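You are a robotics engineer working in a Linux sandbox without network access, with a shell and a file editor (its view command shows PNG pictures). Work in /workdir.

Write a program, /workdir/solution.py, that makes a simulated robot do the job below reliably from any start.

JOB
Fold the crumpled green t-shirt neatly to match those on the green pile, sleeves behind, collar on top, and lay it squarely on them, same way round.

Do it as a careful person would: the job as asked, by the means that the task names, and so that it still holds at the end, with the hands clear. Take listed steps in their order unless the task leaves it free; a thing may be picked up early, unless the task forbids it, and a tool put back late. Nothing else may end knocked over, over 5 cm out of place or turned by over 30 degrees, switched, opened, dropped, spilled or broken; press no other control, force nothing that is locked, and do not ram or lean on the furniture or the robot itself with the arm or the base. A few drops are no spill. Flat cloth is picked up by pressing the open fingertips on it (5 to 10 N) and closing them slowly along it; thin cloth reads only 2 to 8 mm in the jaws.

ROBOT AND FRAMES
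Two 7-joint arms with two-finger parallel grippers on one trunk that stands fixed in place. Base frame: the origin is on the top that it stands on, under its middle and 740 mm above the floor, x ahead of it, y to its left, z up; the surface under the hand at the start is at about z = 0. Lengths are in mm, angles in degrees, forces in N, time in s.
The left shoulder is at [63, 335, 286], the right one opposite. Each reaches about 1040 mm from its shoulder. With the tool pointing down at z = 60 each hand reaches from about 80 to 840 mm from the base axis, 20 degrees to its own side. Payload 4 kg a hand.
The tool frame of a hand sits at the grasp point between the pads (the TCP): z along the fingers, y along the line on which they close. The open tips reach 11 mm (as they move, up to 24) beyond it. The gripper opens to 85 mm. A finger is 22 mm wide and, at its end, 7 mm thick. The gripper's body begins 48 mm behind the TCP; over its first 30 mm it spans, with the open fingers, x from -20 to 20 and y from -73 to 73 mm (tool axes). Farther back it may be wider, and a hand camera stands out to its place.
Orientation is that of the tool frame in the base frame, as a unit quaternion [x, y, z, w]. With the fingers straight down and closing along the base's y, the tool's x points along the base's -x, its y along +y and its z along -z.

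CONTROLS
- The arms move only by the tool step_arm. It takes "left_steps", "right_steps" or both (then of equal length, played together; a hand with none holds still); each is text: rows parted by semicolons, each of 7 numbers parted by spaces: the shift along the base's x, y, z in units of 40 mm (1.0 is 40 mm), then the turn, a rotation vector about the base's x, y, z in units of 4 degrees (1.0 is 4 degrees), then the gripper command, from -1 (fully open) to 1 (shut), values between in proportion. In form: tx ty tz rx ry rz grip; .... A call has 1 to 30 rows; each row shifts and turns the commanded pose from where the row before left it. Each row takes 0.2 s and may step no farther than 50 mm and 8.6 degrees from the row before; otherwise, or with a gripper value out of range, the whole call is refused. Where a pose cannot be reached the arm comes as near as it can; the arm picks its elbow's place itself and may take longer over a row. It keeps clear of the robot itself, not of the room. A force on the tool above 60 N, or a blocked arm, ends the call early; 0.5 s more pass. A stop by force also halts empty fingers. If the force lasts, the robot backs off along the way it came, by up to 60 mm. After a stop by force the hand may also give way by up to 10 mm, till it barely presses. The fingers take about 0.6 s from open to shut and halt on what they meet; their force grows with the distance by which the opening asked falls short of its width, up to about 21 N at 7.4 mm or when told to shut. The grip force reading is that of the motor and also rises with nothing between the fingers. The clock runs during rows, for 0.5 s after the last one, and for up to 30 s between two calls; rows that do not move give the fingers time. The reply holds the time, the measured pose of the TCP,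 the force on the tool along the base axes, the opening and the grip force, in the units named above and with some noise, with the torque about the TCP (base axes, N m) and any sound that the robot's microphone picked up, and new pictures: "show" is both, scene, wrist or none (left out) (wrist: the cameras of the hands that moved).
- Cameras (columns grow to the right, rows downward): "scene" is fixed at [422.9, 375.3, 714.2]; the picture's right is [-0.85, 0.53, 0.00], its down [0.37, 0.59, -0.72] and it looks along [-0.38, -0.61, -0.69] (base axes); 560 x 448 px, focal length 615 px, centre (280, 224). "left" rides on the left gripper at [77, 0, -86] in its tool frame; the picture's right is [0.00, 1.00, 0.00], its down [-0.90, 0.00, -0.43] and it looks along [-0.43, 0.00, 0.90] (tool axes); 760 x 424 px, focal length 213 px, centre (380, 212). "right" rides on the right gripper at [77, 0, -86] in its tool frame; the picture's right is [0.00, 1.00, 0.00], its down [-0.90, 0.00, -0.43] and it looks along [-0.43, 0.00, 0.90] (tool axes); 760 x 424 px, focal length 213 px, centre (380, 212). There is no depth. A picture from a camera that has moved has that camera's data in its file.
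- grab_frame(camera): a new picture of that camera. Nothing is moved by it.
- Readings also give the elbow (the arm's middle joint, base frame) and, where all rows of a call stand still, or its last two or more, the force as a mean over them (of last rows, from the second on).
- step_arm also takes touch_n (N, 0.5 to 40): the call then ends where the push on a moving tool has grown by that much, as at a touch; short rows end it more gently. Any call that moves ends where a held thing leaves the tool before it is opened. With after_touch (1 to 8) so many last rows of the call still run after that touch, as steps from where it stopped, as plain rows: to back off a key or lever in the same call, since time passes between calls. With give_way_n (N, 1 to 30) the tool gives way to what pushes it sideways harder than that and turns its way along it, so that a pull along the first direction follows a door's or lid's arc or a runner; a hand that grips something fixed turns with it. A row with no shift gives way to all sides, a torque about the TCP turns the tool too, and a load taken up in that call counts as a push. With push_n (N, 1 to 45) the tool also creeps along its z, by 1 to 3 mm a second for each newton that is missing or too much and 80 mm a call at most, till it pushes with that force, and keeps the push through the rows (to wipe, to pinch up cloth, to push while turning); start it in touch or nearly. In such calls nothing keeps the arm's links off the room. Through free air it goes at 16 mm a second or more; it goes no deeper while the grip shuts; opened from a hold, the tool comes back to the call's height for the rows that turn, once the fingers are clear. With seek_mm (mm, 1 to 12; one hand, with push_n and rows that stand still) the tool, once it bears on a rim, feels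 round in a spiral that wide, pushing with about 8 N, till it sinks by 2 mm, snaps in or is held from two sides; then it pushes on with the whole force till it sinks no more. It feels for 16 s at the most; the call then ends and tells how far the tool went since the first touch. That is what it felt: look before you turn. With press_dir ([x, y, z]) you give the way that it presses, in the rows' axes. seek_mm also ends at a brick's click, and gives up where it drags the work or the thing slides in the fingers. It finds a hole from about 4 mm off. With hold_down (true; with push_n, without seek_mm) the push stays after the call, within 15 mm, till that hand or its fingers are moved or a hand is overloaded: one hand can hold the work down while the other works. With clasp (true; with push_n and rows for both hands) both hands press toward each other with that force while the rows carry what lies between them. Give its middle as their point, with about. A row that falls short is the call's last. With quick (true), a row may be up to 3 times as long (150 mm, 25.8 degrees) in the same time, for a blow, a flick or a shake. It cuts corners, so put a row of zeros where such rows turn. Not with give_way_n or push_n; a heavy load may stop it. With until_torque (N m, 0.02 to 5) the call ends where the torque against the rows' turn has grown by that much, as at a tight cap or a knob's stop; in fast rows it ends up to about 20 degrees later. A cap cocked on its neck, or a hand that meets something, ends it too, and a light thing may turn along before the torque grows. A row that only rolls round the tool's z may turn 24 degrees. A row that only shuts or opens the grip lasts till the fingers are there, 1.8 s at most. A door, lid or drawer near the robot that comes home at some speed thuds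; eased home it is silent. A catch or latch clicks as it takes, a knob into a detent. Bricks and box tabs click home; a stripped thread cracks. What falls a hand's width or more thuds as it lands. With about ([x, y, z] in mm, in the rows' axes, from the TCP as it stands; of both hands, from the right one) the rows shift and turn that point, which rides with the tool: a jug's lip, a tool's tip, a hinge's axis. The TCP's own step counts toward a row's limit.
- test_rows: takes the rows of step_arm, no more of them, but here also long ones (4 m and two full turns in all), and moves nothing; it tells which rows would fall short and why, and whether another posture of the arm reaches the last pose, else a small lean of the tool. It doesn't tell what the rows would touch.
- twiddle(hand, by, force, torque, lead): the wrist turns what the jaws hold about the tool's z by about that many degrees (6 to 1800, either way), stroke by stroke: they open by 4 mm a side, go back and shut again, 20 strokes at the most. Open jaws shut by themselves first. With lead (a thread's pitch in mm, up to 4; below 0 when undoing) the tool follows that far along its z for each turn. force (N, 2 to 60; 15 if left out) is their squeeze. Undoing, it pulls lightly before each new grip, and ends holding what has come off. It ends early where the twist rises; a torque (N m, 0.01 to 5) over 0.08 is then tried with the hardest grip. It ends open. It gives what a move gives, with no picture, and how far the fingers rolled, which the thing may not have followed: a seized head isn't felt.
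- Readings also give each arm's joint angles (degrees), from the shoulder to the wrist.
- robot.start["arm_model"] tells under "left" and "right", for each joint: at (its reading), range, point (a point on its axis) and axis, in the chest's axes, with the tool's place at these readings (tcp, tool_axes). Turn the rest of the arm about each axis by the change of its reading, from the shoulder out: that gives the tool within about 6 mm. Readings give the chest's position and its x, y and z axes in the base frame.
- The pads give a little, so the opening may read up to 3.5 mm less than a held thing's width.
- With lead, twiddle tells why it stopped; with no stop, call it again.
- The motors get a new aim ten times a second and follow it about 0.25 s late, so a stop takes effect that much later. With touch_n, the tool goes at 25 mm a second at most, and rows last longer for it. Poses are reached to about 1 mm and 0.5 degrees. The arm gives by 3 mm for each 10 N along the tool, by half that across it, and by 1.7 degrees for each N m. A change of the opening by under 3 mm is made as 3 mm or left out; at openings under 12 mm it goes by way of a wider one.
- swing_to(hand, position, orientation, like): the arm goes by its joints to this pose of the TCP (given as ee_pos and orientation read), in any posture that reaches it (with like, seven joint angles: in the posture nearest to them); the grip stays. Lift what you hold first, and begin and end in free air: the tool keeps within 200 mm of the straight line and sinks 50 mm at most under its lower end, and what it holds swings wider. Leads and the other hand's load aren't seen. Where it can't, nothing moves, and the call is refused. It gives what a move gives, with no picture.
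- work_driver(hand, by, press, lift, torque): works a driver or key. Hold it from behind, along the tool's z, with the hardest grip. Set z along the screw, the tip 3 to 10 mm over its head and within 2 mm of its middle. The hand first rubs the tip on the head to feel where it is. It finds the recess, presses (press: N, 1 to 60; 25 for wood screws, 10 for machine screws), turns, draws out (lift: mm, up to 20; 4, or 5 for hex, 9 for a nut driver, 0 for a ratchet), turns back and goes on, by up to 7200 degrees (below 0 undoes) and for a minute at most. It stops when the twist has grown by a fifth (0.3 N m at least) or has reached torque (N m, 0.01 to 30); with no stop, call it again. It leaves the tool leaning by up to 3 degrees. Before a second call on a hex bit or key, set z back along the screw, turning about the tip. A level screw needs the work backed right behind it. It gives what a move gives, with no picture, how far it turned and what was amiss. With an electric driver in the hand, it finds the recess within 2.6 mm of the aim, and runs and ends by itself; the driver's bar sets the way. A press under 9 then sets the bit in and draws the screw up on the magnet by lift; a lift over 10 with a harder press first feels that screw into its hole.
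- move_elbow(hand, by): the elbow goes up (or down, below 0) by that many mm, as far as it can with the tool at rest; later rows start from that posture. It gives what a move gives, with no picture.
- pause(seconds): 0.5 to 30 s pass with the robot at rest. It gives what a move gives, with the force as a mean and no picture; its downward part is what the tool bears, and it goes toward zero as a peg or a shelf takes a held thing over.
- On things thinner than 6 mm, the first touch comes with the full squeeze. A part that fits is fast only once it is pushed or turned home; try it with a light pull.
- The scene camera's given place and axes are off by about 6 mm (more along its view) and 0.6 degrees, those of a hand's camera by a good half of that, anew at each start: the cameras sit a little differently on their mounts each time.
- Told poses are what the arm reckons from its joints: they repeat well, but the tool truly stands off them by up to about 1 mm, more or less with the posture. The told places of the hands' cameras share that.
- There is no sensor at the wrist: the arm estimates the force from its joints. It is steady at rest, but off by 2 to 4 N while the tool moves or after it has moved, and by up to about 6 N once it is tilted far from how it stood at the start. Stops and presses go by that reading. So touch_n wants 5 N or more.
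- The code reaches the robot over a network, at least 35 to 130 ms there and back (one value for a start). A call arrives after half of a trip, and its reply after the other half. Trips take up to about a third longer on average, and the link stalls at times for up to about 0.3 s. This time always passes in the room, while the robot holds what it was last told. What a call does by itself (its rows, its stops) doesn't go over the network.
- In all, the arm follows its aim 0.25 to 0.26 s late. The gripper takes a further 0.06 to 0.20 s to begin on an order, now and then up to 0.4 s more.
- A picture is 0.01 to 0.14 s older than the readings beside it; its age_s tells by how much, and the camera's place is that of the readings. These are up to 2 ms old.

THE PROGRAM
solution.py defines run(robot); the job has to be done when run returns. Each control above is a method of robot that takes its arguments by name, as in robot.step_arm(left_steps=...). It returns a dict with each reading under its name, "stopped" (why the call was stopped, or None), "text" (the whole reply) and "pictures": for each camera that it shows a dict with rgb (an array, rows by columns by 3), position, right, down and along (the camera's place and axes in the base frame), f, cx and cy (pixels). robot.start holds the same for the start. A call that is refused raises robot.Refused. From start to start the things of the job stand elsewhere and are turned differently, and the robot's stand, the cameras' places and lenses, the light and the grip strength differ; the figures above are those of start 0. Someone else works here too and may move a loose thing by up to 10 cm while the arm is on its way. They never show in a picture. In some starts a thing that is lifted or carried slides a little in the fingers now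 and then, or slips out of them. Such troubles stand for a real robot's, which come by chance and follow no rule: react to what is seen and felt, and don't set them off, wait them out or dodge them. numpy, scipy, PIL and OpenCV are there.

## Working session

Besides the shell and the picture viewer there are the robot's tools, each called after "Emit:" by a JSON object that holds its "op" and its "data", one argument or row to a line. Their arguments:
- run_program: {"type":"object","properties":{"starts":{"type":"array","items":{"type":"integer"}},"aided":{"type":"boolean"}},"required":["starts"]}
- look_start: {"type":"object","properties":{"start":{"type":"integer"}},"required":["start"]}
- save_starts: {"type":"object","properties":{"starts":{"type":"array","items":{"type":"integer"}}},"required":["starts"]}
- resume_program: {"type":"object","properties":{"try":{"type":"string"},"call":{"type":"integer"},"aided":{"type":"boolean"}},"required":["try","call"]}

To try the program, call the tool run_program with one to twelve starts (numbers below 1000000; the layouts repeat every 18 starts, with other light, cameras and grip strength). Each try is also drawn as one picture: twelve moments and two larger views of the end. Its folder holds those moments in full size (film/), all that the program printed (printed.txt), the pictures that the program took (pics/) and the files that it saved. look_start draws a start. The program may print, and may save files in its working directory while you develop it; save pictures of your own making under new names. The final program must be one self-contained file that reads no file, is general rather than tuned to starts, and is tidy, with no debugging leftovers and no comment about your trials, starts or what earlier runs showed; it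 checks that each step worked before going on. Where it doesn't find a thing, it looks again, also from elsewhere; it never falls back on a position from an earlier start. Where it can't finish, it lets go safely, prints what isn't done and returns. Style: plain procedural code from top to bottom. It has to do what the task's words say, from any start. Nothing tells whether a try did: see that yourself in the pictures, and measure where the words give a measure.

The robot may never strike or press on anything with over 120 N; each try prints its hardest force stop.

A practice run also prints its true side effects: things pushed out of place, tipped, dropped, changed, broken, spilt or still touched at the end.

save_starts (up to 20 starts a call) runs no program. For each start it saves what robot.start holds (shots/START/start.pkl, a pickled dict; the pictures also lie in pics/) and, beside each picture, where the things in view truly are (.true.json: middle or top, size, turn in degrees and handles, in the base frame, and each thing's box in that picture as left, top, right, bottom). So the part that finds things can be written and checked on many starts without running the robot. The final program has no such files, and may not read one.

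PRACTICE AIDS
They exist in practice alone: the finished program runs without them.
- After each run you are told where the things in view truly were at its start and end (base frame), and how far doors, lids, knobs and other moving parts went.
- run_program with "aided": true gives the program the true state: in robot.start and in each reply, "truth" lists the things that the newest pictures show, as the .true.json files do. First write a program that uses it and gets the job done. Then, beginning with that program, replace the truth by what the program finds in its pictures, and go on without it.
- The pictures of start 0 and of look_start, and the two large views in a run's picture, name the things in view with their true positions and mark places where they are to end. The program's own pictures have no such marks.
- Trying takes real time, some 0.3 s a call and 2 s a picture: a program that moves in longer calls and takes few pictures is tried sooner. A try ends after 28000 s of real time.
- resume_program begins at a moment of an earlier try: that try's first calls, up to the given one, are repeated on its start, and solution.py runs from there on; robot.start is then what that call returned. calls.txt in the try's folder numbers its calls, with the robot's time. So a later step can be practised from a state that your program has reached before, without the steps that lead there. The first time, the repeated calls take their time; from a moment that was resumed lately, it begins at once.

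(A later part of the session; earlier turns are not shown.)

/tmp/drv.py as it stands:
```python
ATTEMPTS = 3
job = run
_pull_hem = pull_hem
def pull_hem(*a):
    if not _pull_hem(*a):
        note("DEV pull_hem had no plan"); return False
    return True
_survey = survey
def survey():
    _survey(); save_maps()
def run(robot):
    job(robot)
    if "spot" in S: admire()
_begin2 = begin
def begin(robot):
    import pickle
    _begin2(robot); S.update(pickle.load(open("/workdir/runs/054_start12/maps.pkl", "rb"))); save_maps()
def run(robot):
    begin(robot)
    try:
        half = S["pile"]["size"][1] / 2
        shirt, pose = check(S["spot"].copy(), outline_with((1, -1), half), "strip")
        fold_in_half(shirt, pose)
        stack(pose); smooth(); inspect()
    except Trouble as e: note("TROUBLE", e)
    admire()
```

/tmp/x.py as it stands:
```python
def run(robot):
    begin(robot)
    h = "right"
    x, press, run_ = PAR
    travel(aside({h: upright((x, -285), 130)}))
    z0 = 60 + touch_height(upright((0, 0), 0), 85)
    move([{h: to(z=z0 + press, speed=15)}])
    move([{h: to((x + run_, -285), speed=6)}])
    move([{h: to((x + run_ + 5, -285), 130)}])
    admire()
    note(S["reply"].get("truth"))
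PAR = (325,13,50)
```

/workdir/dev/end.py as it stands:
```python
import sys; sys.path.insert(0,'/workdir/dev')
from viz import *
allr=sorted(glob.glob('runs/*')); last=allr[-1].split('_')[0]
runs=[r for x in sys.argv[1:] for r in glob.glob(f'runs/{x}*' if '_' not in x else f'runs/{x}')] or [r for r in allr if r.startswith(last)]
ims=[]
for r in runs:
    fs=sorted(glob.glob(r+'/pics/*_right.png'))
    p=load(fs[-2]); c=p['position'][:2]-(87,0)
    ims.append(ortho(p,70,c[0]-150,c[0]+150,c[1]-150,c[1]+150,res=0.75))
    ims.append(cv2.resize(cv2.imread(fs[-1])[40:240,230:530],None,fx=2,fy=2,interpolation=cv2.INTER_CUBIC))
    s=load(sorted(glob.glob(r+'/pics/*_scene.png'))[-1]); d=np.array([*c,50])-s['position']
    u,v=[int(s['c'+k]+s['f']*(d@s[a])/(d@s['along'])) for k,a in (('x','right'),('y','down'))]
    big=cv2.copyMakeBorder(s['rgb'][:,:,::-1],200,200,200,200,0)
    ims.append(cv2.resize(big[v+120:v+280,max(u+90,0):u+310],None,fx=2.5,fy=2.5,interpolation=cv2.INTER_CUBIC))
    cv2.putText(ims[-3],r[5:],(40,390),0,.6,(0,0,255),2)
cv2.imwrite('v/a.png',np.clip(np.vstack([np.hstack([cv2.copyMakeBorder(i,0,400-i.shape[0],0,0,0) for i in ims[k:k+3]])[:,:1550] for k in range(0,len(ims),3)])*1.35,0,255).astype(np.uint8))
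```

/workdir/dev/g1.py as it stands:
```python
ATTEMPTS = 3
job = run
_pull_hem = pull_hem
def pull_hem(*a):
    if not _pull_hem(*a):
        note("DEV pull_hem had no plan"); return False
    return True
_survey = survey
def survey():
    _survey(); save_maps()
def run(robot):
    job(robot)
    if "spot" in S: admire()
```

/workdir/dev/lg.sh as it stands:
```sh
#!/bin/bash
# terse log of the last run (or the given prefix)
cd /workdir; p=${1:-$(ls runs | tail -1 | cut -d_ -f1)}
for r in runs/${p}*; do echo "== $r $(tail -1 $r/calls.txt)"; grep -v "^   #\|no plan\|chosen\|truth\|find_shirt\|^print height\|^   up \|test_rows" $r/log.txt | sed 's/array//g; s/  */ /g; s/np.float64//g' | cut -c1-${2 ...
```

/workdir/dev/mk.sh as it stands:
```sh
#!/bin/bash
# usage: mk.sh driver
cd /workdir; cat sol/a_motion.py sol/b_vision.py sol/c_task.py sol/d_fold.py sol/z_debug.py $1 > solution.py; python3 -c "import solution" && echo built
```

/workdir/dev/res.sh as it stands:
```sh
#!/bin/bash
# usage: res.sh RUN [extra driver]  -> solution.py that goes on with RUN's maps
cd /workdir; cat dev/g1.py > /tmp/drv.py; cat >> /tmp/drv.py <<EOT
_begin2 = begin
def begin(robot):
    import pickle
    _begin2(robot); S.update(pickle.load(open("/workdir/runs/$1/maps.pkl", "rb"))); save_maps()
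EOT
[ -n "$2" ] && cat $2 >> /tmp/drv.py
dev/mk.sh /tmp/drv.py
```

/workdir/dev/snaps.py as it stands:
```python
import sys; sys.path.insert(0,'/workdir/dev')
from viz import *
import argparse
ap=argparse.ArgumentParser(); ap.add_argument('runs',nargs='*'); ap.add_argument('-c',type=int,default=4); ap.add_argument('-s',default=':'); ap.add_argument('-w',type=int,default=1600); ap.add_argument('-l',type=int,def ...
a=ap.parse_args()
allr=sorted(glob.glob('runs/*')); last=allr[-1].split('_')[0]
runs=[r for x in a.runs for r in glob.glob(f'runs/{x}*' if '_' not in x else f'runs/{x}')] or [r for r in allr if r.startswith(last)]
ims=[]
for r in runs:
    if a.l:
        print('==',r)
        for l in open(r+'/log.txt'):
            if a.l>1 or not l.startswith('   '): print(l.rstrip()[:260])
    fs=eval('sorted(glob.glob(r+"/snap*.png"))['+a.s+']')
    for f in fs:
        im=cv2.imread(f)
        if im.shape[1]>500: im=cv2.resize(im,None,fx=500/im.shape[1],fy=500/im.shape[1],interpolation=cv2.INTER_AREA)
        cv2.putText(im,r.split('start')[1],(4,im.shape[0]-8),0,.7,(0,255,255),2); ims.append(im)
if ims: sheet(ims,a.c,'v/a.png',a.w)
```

Emit:
{"op": "resume_program", "data": {
  "try": "054_start12",
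  "call": 162,
  "aided": true
}}

```text
start 12: the program ran to its end; ended at 559 s after 39 calls; force stops 0; side effects: none; picture: runs/061_start12/film.png
truly, at the start (base frame, mm): green t-shirt middle [209.0, 19.0, 22.0], its own corners (two of the hem, then the upper outer ends) [[149.0, -22.0, 17.0], [155.0, 10.0, 2.0], [210.0, -10.0, 1.0], [165.0, 127.0, 1.0]], the middle of its top edge [245.0, 31.0, 4.0], 24% lying open; folded purple t-shirt middle [554.0, -146.0, 30.0], turned -89.0 degrees; peg basket middle [575.0, 410.0, 25.0], turned -90.0 degrees; folded purple t-shirt middle [560.0, -152.0, 10.0], turned -91.0 degrees; folded green t-shirt middle [284.0, -282.0, 51.0], turned -90.0 degrees; folded green t-shirt middle [279.0, -281.0, 30.0], turned -89.0 degrees; folded green t-shirt middle [285.0, -287.0, 10.0], turned -91.0 degrees; guest tray middle [305.0, 630.0, 13.0], turned -90.0 degrees
truly, at the end (base frame, mm): green t-shirt middle [286.0, -280.0, 73.0], its own corners (two of the hem, then the upper outer ends) [[363.0, -264.0, 73.0], [361.0, -313.0, 71.0], [319.0, -242.0, 70.0], [317.0, -320.0, 75.0]], the middle of its top edge [379.0, -282.0, 71.0], 26% lying open; folded green t-shirt middle [284.0, -282.0, 51.0], turned -90.0 degrees; folded purple t-shirt middle [554.0, -146.0, 30.0], turned -89.0 degrees; folded green t-shirt middle [279.0, -281.0, 30.0], turned -89.0 degrees; folded purple t-shirt middle [560.0, -152.0, 10.0], turned -91.0 degrees; folded green t-shirt middle [285.0, -287.0, 10.0], turned -91.0 degrees; peg basket middle [575.0, 410.0, 25.0], turned -90.0 degrees; guest tray middle [305.0, 632.0, 13.0], turned -90.0 degrees
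```

```bash
cd /workdir; r=$(ls -d runs/* | tail -1); cut -c1-200 $r/log.txt | sed 's/ e -*[0-9]* j [-0-9 ]*|/|/g' | grep -v "y180.*y180"; python3 dev/end.py
```

```text
   truth [[589, 146, 15], [585, 91, 19], [302, 161, 26], [293, 86, 12]] neck [229.0, 125.0, 2.0] open 0.52 top 29.0
CHECK strip [216.2 127.2  -1.1] 0.93 0.935 50:-86/88 110:-85/87 180:-86/82 250:-87/83 310:-84/81 370:-82/72 u 3/387
   chosen 34 -26 28 [(269, array([ -2.7, -10. ])), (89, array([-2.3, 10. ]))]
   #2 [7s t=467.3] l [590. 182. 101.] y269 l[ -3. -10.] g30.7 F[ 0.  1. -4.]| r [597.  58. 100.] y89 l[-2. 10.] g30.7 F[-2.  0. -0.]|
   #3 [8s t=468.3] l [590. 182.  32.] y269 l[ -3. -10.] g30.7 F[ 1.  2. -2.]| r [597.  59.  31.] y89 l[-2. 10.] g30.7 F[-1.  0. -1.]|
   #4 [12s t=470.1] l [590. 182.   2.] y269 l[ -3. -10.] g30.7 F[2. 1. 0.]| r [598.  59.   3.] y89 l[-2. 10.] g30.7 F[-1. -0.  4.]|
   #5 [21s t=472.7] l [576. 183.  18.] y269 l[ -3. -10.] g2.6 F[ 2.  1. -2.]| r [584.  59.  17.] y89 l[-2. 10.] g3.3 F[-1.  0. -0.]|
   #6 [36s t=477.3] l [285. 188.  23.] y269 l[4. 1.] g2.6 F[ 1.  1. -3.]| r [274.  65.  22.] y89 l[22. 10.] g3.3 F[-0.  0. -0.]|
   #7 [43s t=480.4] l [257. 188. 108.] y269 l[ 5. -2.] g30.0 F[ 1.  0. -2.]| r [247.  66. 107.] y89 l[9. 4.] g30.0 F[-2.  1. -1.]|
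   WALL right 40 -4 2 3
print height 57 0.9923272767702659
pile 57 (array([ 286.9, -279. ,  177.5]), array([196.5, 177.3]))
felt 59.97496876495917 57
   truth [[267, 138, 7], [263, 94, 12], [305, 161, 16], [295, 83, 8]] neck [231.0, 124.0, 2.0] open 0.29 top 38.0
CHECK the folded shirt [219.4 125.6  -0.1] 0.97 0.939 50:-86/88 110:-87/85 180:-85/81 u 2/205
   no plan 0 0
   no plan 0 0
   chosen 18 -43 55 [(270, array([ -2.5, -10. ])), (90, array([-2.5, 10. ]))]
   #17 [61s t=505.4] l [415. 187.  99.] y270 l[ -2. -10.] g30.7 F[ 1.  0. -3.]| r [417.  63. 101.] y90 l[-3. 10.] g30.7 F[-2.  0.  1.]|
   #18 [62s t=506.4] l [414. 187.  32.] y270 l[ -2. -10.] g30.7 F[ 1.  1. -1.]| r [416.  64.  32.] y90 l[-3. 10.] g30.7 F[-1. -0. -1.]|
   #19 [70s t=508.2] l [415. 187.   6.] y270 l[ -3. -10.] g31.7 F[-1. -1. 10.]| r [417.  65.   7.] y90 l[-3. 10.] g31.4 F[-2. -0.  9.]|
   #20 [89s t=511.3] l [401. 187.  18.] y270 l[ -2. -10.] g4.0 F[ 0. -1. -2.]| r [403.  63.  18.] y90 l[-3. 10.] g7.3 F[-2.  0. -1.]|
   #21 [101s t=513.5] l [511. 188.  10.] y270 l[ -3. -10.] g4.0 F[-4. -0.  3.]| r [513.  64.   9.] y90 l[-3. 10.] g7.3 F[-2. -0.  3.]|
   #22 [110s t=515.8] l [530. 187.  93.] y270 l[-1. -4.] g30.4 F[ 0. -0. -3.]| r [531.  63.  94.] y90 l[-1.  4.] g30.4 F[-0.  0.  0.]|
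   truth [[381, 138, 9], [378, 89, 13], [417, 160, 17], [406, 81, 8]] neck [342.0, 122.0, 2.0] open 0.29 top 35.0
CHECK the folded shirt [334.1 123.    0.1] 0.97 0.951 50:-87/89 110:-89/87 180:-85/85 u -0/208
   chosen 30 0 12 [(255, array([  2.5, -11. ])), (270, array([5.1, 0. ]))]
   #24 [119s t=525.0] l [375. 200. 100.] y255 l[  3. -11.] g68.6 F[ 0.  1. -4.]| r [372.  55. 101.] y270 l[5. 0.] g71.3 F[-1. -1.  0.]|
   #25 [120s t=526.0] l [374. 200.  32.] y255 l[  3. -11.] g68.6 F[-1. -1. -3.]| r [372.  55.  32.] y270 l[ 5. -0.] g71.3 F[-2.  0.  0.]|
   #26 [127s t=528.1] l [374. 200.  -2.] y255 l[  3. -11.] g69.3 F[ 1. -3. -1.]| r [372.  55.  -4.] y270 l[5. 0.] g71.3 F[ 0. -1.  2.]|
   #27 [149s t=530.7] l [406. 191.  13.] y255 l[  3. -11.] g5.9 F[ 2. -0. -3.]| r [406.  55.  11.] y270 l[6. 0.] g8.2 F[-1.  0.  0.]|
   #28 [191s t=537.5] l [ 202. -207.  246.] y252 l[-14. -22.] g5.9 F[ 2. -1. -2.]| r [ 196. -344.  243.] y267 l[-21.   1.] g7.9 F[ 0. -1. -0.] e -4 j -23 -2 -17 121 0 
   #29 [222s t=542.1] l [ 321. -212.   82.] y253 l[-28. -21.] g5.3 F[ 1. -1.  0.]| r [ 315. -349.   79.] y267 l[-28.   2.] g7.9 F[-0. -0.  2.] e 59 j -17 36 -18 112 10
   #30 [236s t=544.7] l [ 376. -213.  167.] y253 l[-11.  -8.] g36.0 F[ 0. -1. -1.]| r [ 370. -351.  163.] y268 l[-11.   1.] g36.0 F[-1.  0. -0.] e 43 j -21 19 -22 110 7
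   #31 [239s t=548.3] l [342. 334. 301.] y180 l[ 0. -0.] g85.1 F[ 1.  1. -2.]| r [ 336. -282.  134.] y178 l[ 0. -0.] g85.1 F[-2. -2. -0.]|
   #32 [252s t=552.1] l [342. 333. 301.] y180 l[ 0. -0.] g85.1 F[ 1.  1. -2.]| r [ 363. -283.  134.] y178 l[ 0. -0.] g85.1 F[-1. -0.  0.]|
print height 84 0.9846440945847782
INSPECT 84 57 476 536 overhang 3 shift [-14.7  -3.4]
   truth [[363, -264, 73], [361, -313, 71], [319, -242, 70], [317, -320, 75]] neck [379.0, -282.0, 71.0] open 0.26 top 94.0
```

View /workdir/v/a.png

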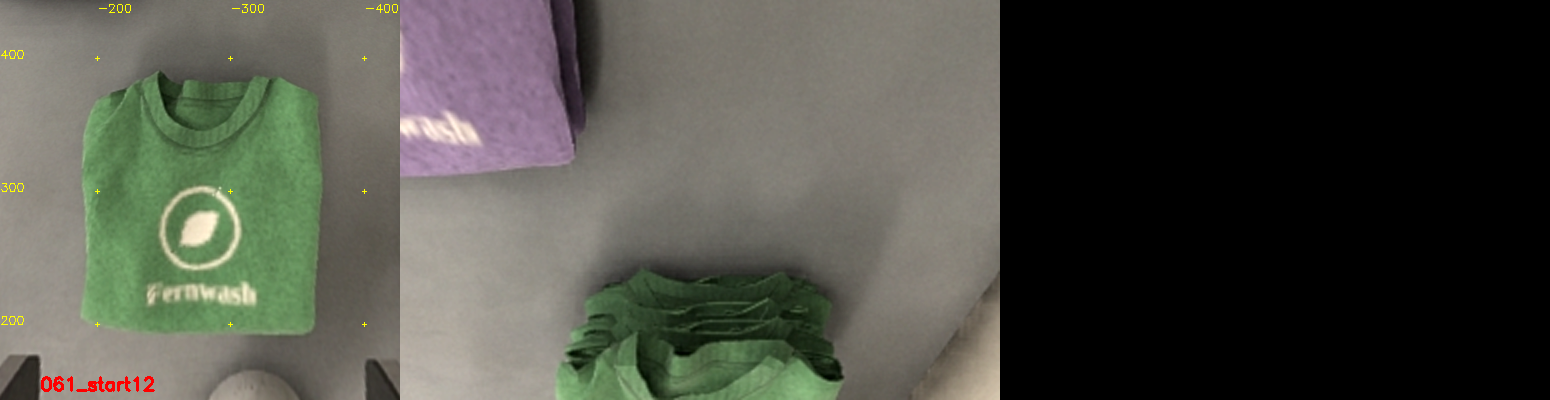

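```bash
cd /workdir; echo "ATTEMPTS = 1" > /tmp/x.py; dev/res.sh 056_start12 /tmp/x.py
```

```text
built
```

Emit:
{"op": "resume_program", "data": {
  "try": "056_start12",
  "call": 193,
  "aided": true
}}

```text
start 12: the program ran to its end; ended at 818 s after 99 calls; force stops 0; side effects: none; picture: runs/062_start12/film.png
truly, at the start (base frame, mm): green t-shirt middle [209.0, 19.0, 22.0], its own corners (two of the hem, then the upper outer ends) [[149.0, -22.0, 17.0], [155.0, 10.0, 2.0], [210.0, -10.0, 1.0], [165.0, 127.0, 1.0]], the middle of its top edge [245.0, 31.0, 4.0], 24% lying open; folded purple t-shirt middle [554.0, -146.0, 30.0], turned -89.0 degrees; peg basket middle [575.0, 410.0, 25.0], turned -90.0 degrees; folded purple t-shirt middle [560.0, -152.0, 10.0], turned -91.0 degrees; folded green t-shirt middle [284.0, -282.0, 51.0], turned -90.0 degrees; folded green t-shirt middle [279.0, -281.0, 30.0], turned -89.0 degrees; folded green t-shirt middle [285.0, -287.0, 10.0], turned -91.0 degrees; guest tray middle [305.0, 630.0, 13.0], turned -90.0 degrees
truly, at the end (base frame, mm): green t-shirt middle [347.0, 250.0, 16.0], its own corners (two of the hem, then the upper outer ends) [[349.0, 490.0, 2.0], [377.0, 287.0, 1.0], [357.0, 56.0, 10.0], [353.0, 280.0, 1.0]], the middle of its top edge [280.0, 135.0, 5.0], 36% lying open; folded green t-shirt middle [284.0, -282.0, 51.0], turned -90.0 degrees; folded purple t-shirt middle [554.0, -146.0, 30.0], turned -89.0 degrees; folded green t-shirt middle [279.0, -281.0, 30.0], turned -89.0 degrees; folded purple t-shirt middle [560.0, -152.0, 10.0], turned -91.0 degrees; folded green t-shirt middle [285.0, -287.0, 10.0], turned -91.0 degrees; guest tray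 middle [305.0, 632.0, 13.0], turned -90.0 degrees; peg basket middle [575.0, 410.0, 25.0], turned -90.0 degrees
Starting over: the fingers did not catch the cloth
Not done: the shirt is not folded on the pile.
```

```bash
cd /workdir; r=$(ls -d runs/* | tail -1); head -34 $r/log.txt | cut -c1-200 | sed 's/ e -*[0-9]* j [-0-9 ]*|/|/g' | grep -v " 400\.\].* 400\.\]"; dev/lg.sh; python3 dev/snaps.py -c 7 -w 2000
```

```text
   #1 [7s t=543.2] l [408. 275. 400.] y180 l[-0. -0.] g85.1 F[ 0.  1. -2.]| r [407. -27. 401.] y180 l[-0. -0.] g85.1 F[-1. -0. -2.]|
   truth [[381, -266, 73], [378, -313, 73], [320, -246, 73], [322, -323, 75]] neck [369.0, -283.0, 74.0] open 0.25 top 105.0
   truth [[381, -266, 73], [378, -313, 73], [320, -246, 73], [322, -323, 75]] neck [369.0, -283.0, 74.0] open 0.25 top 105.0
   truth [[381, -266, 73], [378, -313, 73], [320, -246, 73], [322, -323, 75]] neck [369.0, -283.0, 74.0] open 0.25 top 105.0
   truth [[381, -266, 73], [378, -313, 73], [320, -246, 73], [322, -323, 75]] neck [369.0, -283.0, 74.0] open 0.25 top 105.0
   truth [[381, -266, 73], [378, -313, 73], [320, -246, 73], [322, -323, 75]] neck [369.0, -283.0, 74.0] open 0.25 top 105.0
   #7 [22s t=559.6] l [428. 432. 301.] y195 l[-0.  0.] g85.1 F[2. 1. 0.]| r [ 286. -282.  167.] y180 l[-0. -0.] g50.5 F[-1. -0. -0.]|
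   #8 [24s t=560.7] l [428. 432. 301.] y195 l[-0.  0.] g85.1 F[2. 1. 0.]| r [ 285. -281.  102.] y180 l[-0. -0.] g50.5 F[-2. -0. -0.]|
   #9 [35s t=563.2] l [428. 432. 301.] y195 l[-0.  0.] g85.1 F[2. 1. 0.]| r [ 286. -281.   67.] y180 l[-1. -0.] g47.2 F[-2.  0.  5.]|
   #10 [93s t=572.4] l [428. 432. 301.] y195 l[-0.  0.] g85.1 F[2. 1. 0.]| r [ 286. -280.  130.] y180 l[-1. -0.] g8.2 F[-2. -0. -2.]|
   #11 [104s t=574.7] l [428. 431. 301.] y195 l[-0.  0.] g85.1 F[ 1.  2. -0.]| r [ 286. -280.  130.] y180 l[-1. -0.] g8.2 F[-2. -0. -2.]|
   #12 [112s t=576.2] l [428. 431. 301.] y195 l[-0.  0.] g85.1 F[1. 2. 0.]| r [ 285. -281.  299.] y180 l[-8. -2.] g8.2 F[-1. -1. -1.]|
   #13 [131s t=580.1] l [201. 575. 301.] y240 l[-0.  0.] g85.1 F[ 2.  0. -1.]| r [339. 147. 540.] y240 l[11. 19.] g7.9 F[-1.  0. -1.]|
   #14 [161s t=586.5] l [201. 575. 301.] y240 l[-0.  0.] g85.1 F[ 2.  0. -1.]| r [ 341. -112.   15.] y218 l[0. 0.] g5.6 F[-1.  3.  8.]|
   #15 [185s t=591.0] l [201. 575. 301.] y240 l[-0.  0.] g85.1 F[ 2.  0. -1.]| r [ 339. -127.   96.] y218 l[0. 0.] g30.4 F[-1. -0. -1.]|
   #16 [190s t=594.2] l [407. 274. 401.] y180 l[-0.  0.] g85.1 F[ 1. -0. -2.]| r [407. -26. 400.] y180 l[ 0. -0.] g85.1 F[-1. -1.  0.]|
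   truth [[318, 86, 30], [370, 102, 15], [339, -83, 44], [361, -81, 22]] neck [403.0, -75.0, 23.0] open 0.27 top 68.0
   find_shirt [(np.float64(0.25), array([ 390. , -141.6,  156.9])), (np.float64(0.3), array([ 20.7, -99.6,   7.5]))]
SPREAD [] None skirt 0.54 [ 18.5 -89.5   7.5] yoke 0.47 [ 391.9 -141.9  158.2] area 29796 []
drag_out left (array([368.3, 102.9]), -108.68633153288916, 0)
   chosen 2 -44 71 [(161, array([-0.8, -2.4])), (180, array([0., 0.]))]
   #17 [195s t=598.8] l [366.  97. 101.] y162 l[-1. -2.] g30.7 F[ 1. -1. -3.]| r [ 440. -334.  300.] y180 l[ 0. -0.] g85.1 F[-1. -0. -0.]|
   #18 [196s t=600.5] l [367.  96.  34.] y161 l[-1. -2.] g30.7 F[-1. -2. -2.]| r [ 441. -333.  300.] y180 l[ 0. -0.] g85.1 F[-1. -0. -0.]|
   #19 [202s t=602.5] l [367.  96.   2.] y161 l[-1. -2.] g31.4 F[0. 1. 3.]| r [ 441. -333.  301.] y180 l[ 0. -0.] g85.1 F[-1. -0. -0.]|
   #20 [213s t=605.0] l [362.  83.  16.] y161 l[-1. -2.] g6.3 F[ 0. -2. -2.]| r [ 441. -333.  300.] y180 l[ 0. -0.] g85.1 F[-1. -0. -0.]|
   #21 [240s t=611.8] l [349. 156. 291.] y151 l[-0.  0.] g6.3 F[ 1. -3. -2.]| r [ 441. -333.  301.] y180 l[ 0. -0.] g85.1 F[-1. -0. -0.]|
   #22 [251s t=614.6] l [348. 472.  13.] y206 l[-0. -0.] g2.6 F[ 2.  0. -3.]| r [ 441. -333.  301.] y180 l[ 0. -0.] g85.1 F[-1. -0. -0.]|
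   #23 [256s t=617.0] l [348. 487.  99.] y206 l[0. 0.] g30.4 F[-1. -1. -2.]| r [ 441. -333.  300.] y180 l[ 0. -0.] g85.1 F[-1. -0. -0.]|
   #24 [258s t=619.4] l [407. 274. 402.] y180 l[-0.  0.] g85.1 F[-1. -2. -4.]| r [406. -25. 401.] y180 l[ 0. -0.] g85.1 F[-1. -1. -1.]|
== runs/062_start12 292 817.7 s step_arm
SPREAD [] None skirt 0.54 [ 18.5 -89.5 7.5] yoke 0.47 [ 391.9 -141.9 158.2] area 29796 []
drag_out left (([368.3, 102.9]), -108.68633153288916, 0)
SPREAD ['drag'] None skirt 0.68 [ 43.9 196.4 8.8] yoke 0.5 [283.6 342.5 341.2] area 43968 [2.6]
drag_out left (([436.5, 97.1]), 119.42188591830481, (0.007343442935293487))
SPREAD ['drag'] None skirt 0.59 [717.2 356.2 188.8] yoke 0.59 [470.4 189.9 165.7] area 40440 [2.3]
lay_out [([260. , 317.3]), ([260. , -69.3])] span 412 387 [2.3, 3.3]
SPREAD ['open'] None skirt 0.71 [617.7 175.2 179. ] yoke 0.49 [404.9 96.5 165.9] area 60588 [2.3, 3.3]
lay_out [([260. , 306.1]), ([260. , -58.1])] span 370 364 [1.7, 2.0]
SPREAD ['open'] None skirt 0.71 [627.9 120.4 181.5] yoke 0.5 [224.7 187.5 344.8] area 47080 [1.7, 2.0]
drag_out left (([262.2, 325. ]), -98.91731640939874, 0)
SPREAD ['drag'] None skirt 0.64 [ 14.9 321.6 350.2] yoke 0.59 [290.1 361.9 335.5] area 35768 [2.3]
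drag_out left (([364.5, 111.1]), 118.05509330556222, 0)
SPREAD ['drag'] None skirt 0.58 [ 19.7 298.2 8.4] yoke 0.47 [261.7 221.8 3.6] area 41156 [3.3]
MISSED NIP ['left']
MISSED NIP ['left']
MISSED NIP ['left']
TROUBLE the fingers did not catch the cloth
```

View /workdir/v/a.png

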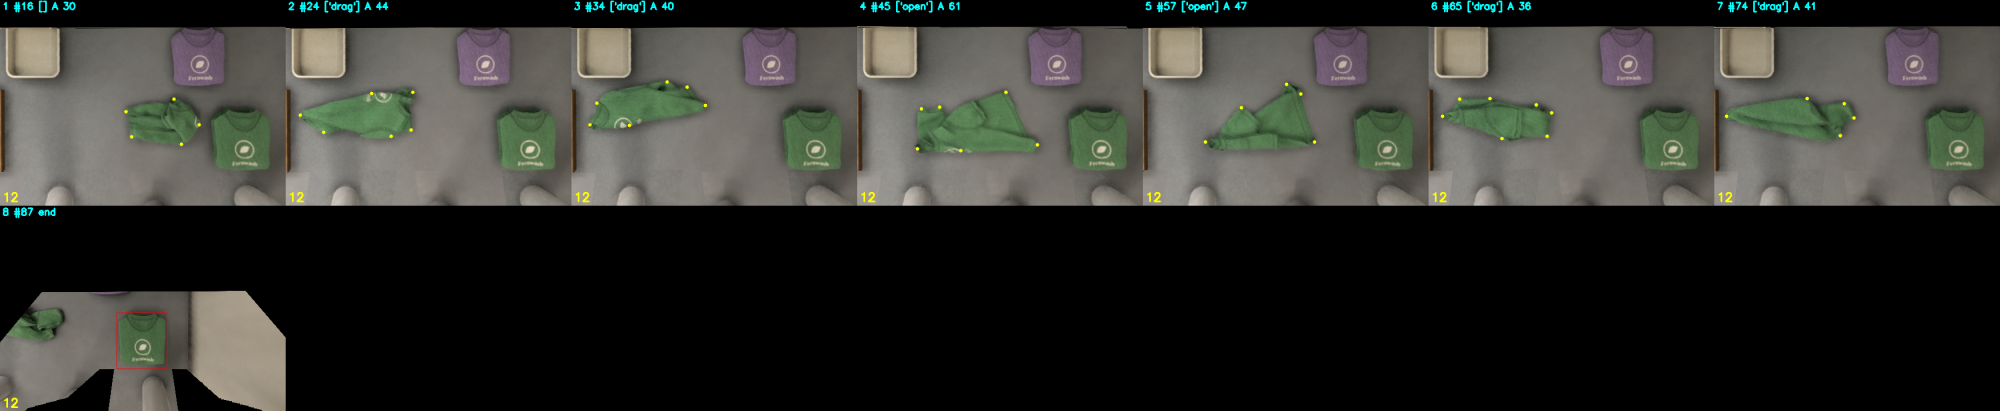

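```bash
cd /workdir; r=runs/062_start12; tail -24 $r/log.txt | cut -c1-230; grep -B8 -A8 "MISSED NIP \['left" runs/060_start21/log.txt | cut -c1-130 | head -22; python3 - <<'EOF'
import cv2,numpy as np
ims=[cv2.resize(cv2.imread(f'/workdir/runs/062_start12/snap{k:02d}.png')[70:260,0:340],None,fx=1.9,fy=1.9,interpolation=cv2.INTER_CUBIC) for k in (4,5,7)]
cv2.imwrite('/workdir/v/a.png',np.clip(np.hstack(ims)*1.4,0,255).astype(np.uint8))
EOF
```

```text
   truth [[348, 490, 2], [377, 287, 1], [353, 51, 12], [353, 280, 1]] neck [280.0, 135.0, 5.0] open 0.37 top 51.0
   #74 [691s t=785.0] l [407. 275. 400.] y180 l[-0. -0.] g85.1 F[ 1.  0. -1.] e 7 j 2 6 -7 79 1 95 -10 | r [407. -27. 399.] y180 l[ 0. -0.] g85.1 F[-1. -0. -1.] e 3 j 41 21 0 59 0 100 -41 |
   find_shirt [(np.float64(0.32), array([393.8,  43.5,  77.7])), (np.float64(0.36), array([213.4, 303.7, 348.4]))]
SPREAD ['drag'] None skirt 0.58 [ 19.7 298.2   8.4] yoke 0.47 [261.7 221.8   3.6] area 41156 [3.3]
   chosen 4 3 44 [(197, array([ 0.7, -2.4])), (158, array([0.9, 2.3]))]
   #75 [697s t=790.8] l [354. 494. 102.] y197 l[ 1. -2.] g30.7 F[ 0. -1. -3.] e -12 j -25 20 8 122 -8 40 22 | r [349.  57.  99.] y159 l[1. 2.] g31.4 F[-1. -1.  1.] e -0 j 54 33 2 98 -2 47 -73 |
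   #76 [698s t=792.5] l [354. 495.  33.] y197 l[ 0. -2.] g30.7 F[ 1.  0. -1.] e -10 j -27 30 6 126 -11 26 26 | r [348.  58.  31.] y159 l[1. 2.] g31.4 F[-1. -2.  0.] e 0 j 54 40 2 101 -2 37 -72 |
   #77 [701s t=794.2] l [354. 495.  20.] y197 l[ 1. -2.] g30.7 F[0. 2. 0.] e -9 j -28 32 5 126 -12 24 26 | r [348.  58.  14.] y159 l[1. 2.] g31.4 F[-1. -1.  0.] e 0 j 54 42 2 101 -2 35 -72 |
   #78 [704s t=795.3] l [354. 495.  20.] y197 l[ 1. -2.] g30.7 F[0. 2. 0.] e -9 j -28 32 5 126 -12 24 26 | r [348.  58.   0.] y159 l[1. 2.] g31.4 F[-1. -2.  5.] e -0 j 54 43 2 102 -3 33 -72 |
   #79 [716s t=798.7] l [357. 481.  35.] y197 l[ 1. -2.] g0.0 F[ 0.  0. -2.] e -10 j -25 29 6 126 -12 26 24 | r [353.  72.  15.] y159 l[1. 2.] g2.3 F[-0. -1. -1.] e -1 j 55 43 2 98 -3 36 -73 |
MISSED NIP ['left']
   #80 [720s t=800.0] l [354. 493.  31.] y197 l[ 1. -2.] g34.6 F[ 1.  0. -1.] e -9 j -28 30 5 126 -12 25 26 | r [353.  72.  15.] y159 l[1. 2.] g2.3 F[-0. -1. -1.] e -1 j 55 43 2 98 -3 36 -73 |
   #81 [725s t=801.5] l [354. 493.  20.] y197 l[ 1. -2.] g35.3 F[ 0. -1.  0.] e -8 j -28 32 5 126 -12 23 26 | r [353.  72.  15.] y159 l[1. 2.] g2.3 F[-1. -1. -1.] e -1 j 55 43 2 98 -3 36 -73 |
   #82 [733s t=804.1] l [359. 478.  35.] y197 l[ 1. -2.] g0.0 F[-1.  1. -2.] e -10 j -24 29 6 126 -12 26 23 | r [353.  72.  15.] y159 l[1. 2.] g2.3 F[-0. -1. -1.] e -1 j 55 43 2 98 -3 36 -73 |
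MISSED NIP ['left']
   #83 [737s t=805.4] l [355. 491.  32.] y197 l[ 1. -2.] g38.9 F[ 1. -0. -2.] e -10 j -27 30 6 126 -12 25 25 | r [353.  72.  15.] y159 l[1. 2.] g2.3 F[-0. -1. -1.] e -1 j 55 43 2 98 -3 36 -73 |
   #84 [742s t=807.1] l [355. 491.  19.] y197 l[ 1. -2.] g38.9 F[0. 1. 0.] e -9 j -27 32 5 126 -12 23 26 | r [353.  72.  15.] y159 l[1. 2.] g2.3 F[-0. -1. -1.] e -1 j 55 43 2 98 -3 36 -73 |
   #85 [750s t=809.6] l [359. 474.  34.] y197 l[ 1. -2.] g0.0 F[ 2.  1. -3.] e -11 j -24 29 6 126 -12 26 23 | r [353.  72.  15.] y159 l[1. 2.] g2.3 F[-0. -1. -1.] e -1 j 55 43 2 98 -3 36 -73 |
MISSED NIP ['left']
TROUBLE the fingers did not catch the cloth
   #86 [758s t=813.6] l [359. 474. 179.] y197 l[ 1. -2.] g29.7 F[-0.  1. -2.] e -8 j -20 11 10 115 -5 54 16 | r [353.  71. 179.] y159 l[1. 2.] g30.0 F[-0. -1. -1.] e -2 j 55 29 3 88 -2 61 -73 |
   #87 [760s t=816.1] l [303. 473. 299.] y210 l[ 0. -0.] g85.1 F[ 1.  0. -2.] e 8 j -19 -4 11 107 1 76 0 | r [ 295. -282.  229.] y180 l[-3. -1.] g85.1 F[-1. -0. -0.] e 8 j 26 -4 14 121 1 66 -12 |
   truth [[349, 490, 2], [377, 287, 1], [357, 56, 10], [353, 280, 1]] neck [280.0, 135.0, 5.0] open 0.36 top 50.0
   #88 [762s t=817.7] l [303. 473. 299.] y210 l[ 0. -0.] g85.1 F[ 1.  0. -2.] e 8 j -19 -4 11 107 1 77 0 | r [ 446. -282.  149.] y180 l[-25.   0.] g85.1 F[-2. -1. -0.] e -44 j 16 39 18 84 -11 84 5 |
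SPREAD ['drag'] None skirt 0.63 [646.4 188.1 191.6] yoke 0.62 [420.  100.3 186. ] area 46224 [2.8]
drag_out left (array([229.1, 318.3]), -19.963627438026418, np.float64(0.037523935847534384))
   chosen 2 -40 72 [(70, array([ -6.5, -25.3])), (180, array([0., 0.]))]
   #94 [828s t=300.8] l [235. 318.  99.] y70 l[ -6. -25.] g30.8 F[-1.  0. -1.] e 45 j -49 19 -21 139 -18 43 154 | r [ 441. -336.  
ELBOW OFF left 65 [-20.4  16.9  13.9 140.2 -28.9  47.5 168.6] [-49.4, 18.8, -21.2, 139.1, -18.4, 42.8, 153.8]
   #95 [831s t=302.5] l [235. 319.  31.] y70 l[ -8. -25.] g30.8 F[-2. -2.  0.] e 65 j -45 34 -19 141 -17 27 154 | r [ 441. -335.  
   #96 [837s t=304.2] l [234. 319.   5.] y70 l[ -9. -25.] g30.8 F[-3. -1.  8.] e 76 j -45 40 -20 141 -14 21 151 | r [ 441. -335.  
   #97 [846s t=306.7] l [247. 314.  19.] y70 l[ -8. -25.] g0.0 F[-3.  0. -2.] e 80 j -46 37 -23 141 -15 23 150 | r [ 441. -335.  2
MISSED NIP ['left']
   #98 [847s t=308.0] l [238. 318.  31.] y70 l[ -8. -25.] g30.8 F[-1. -1. -2.] e 75 j -47 35 -22 141 -14 27 150 | r [ 441. -335.  
   #99 [852s t=310.0] l [238. 317.   6.] y70 l[ -9. -25.] g30.8 F[-1.  1.  2.] e 79 j -45 40 -21 140 -13 22 149 | r [ 441. -335.  
   #100 [863s t=312.6] l [252. 310.  21.] y70 l[ -9. -25.] g0.8 F[-2.  1. -2.] e 78 j -43 37 -22 138 -14 26 146 | r [ 441. -335.  
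   #101 [873s t=315.2] l [284. 259. 325.] y96 l[ -6. -17.] g0.0 F[-3.  0. -2.] e -32 j -45 -7 -34 107 -19 89 98 | r [ 441. -335.  
SHORT {'left': array([348., 416.,  12.])} ['stopped in row 10 (left hand): the held thing left the tool; the commanded pose is now
TROUBLE stopped in row 10 (left hand): the held thing left the tool; the commanded pose is now the measured one
   #102 [875s t=317.9] l [284. 258. 325.] y96 l[ -6. -17.] g30.0 F[-3. -0. -1.] e -32 j -45 -7 -34 107 -19 89 98 | r [ 441. -335. 
   #103 [877s t=321.0] l [284. 258. 325.] y96 l[ -6. -17.] g30.0 F[-3. -1. -0.] e 13 j 7 -7 11 108 -15 86 90 | r [ 441. -335.  300
```

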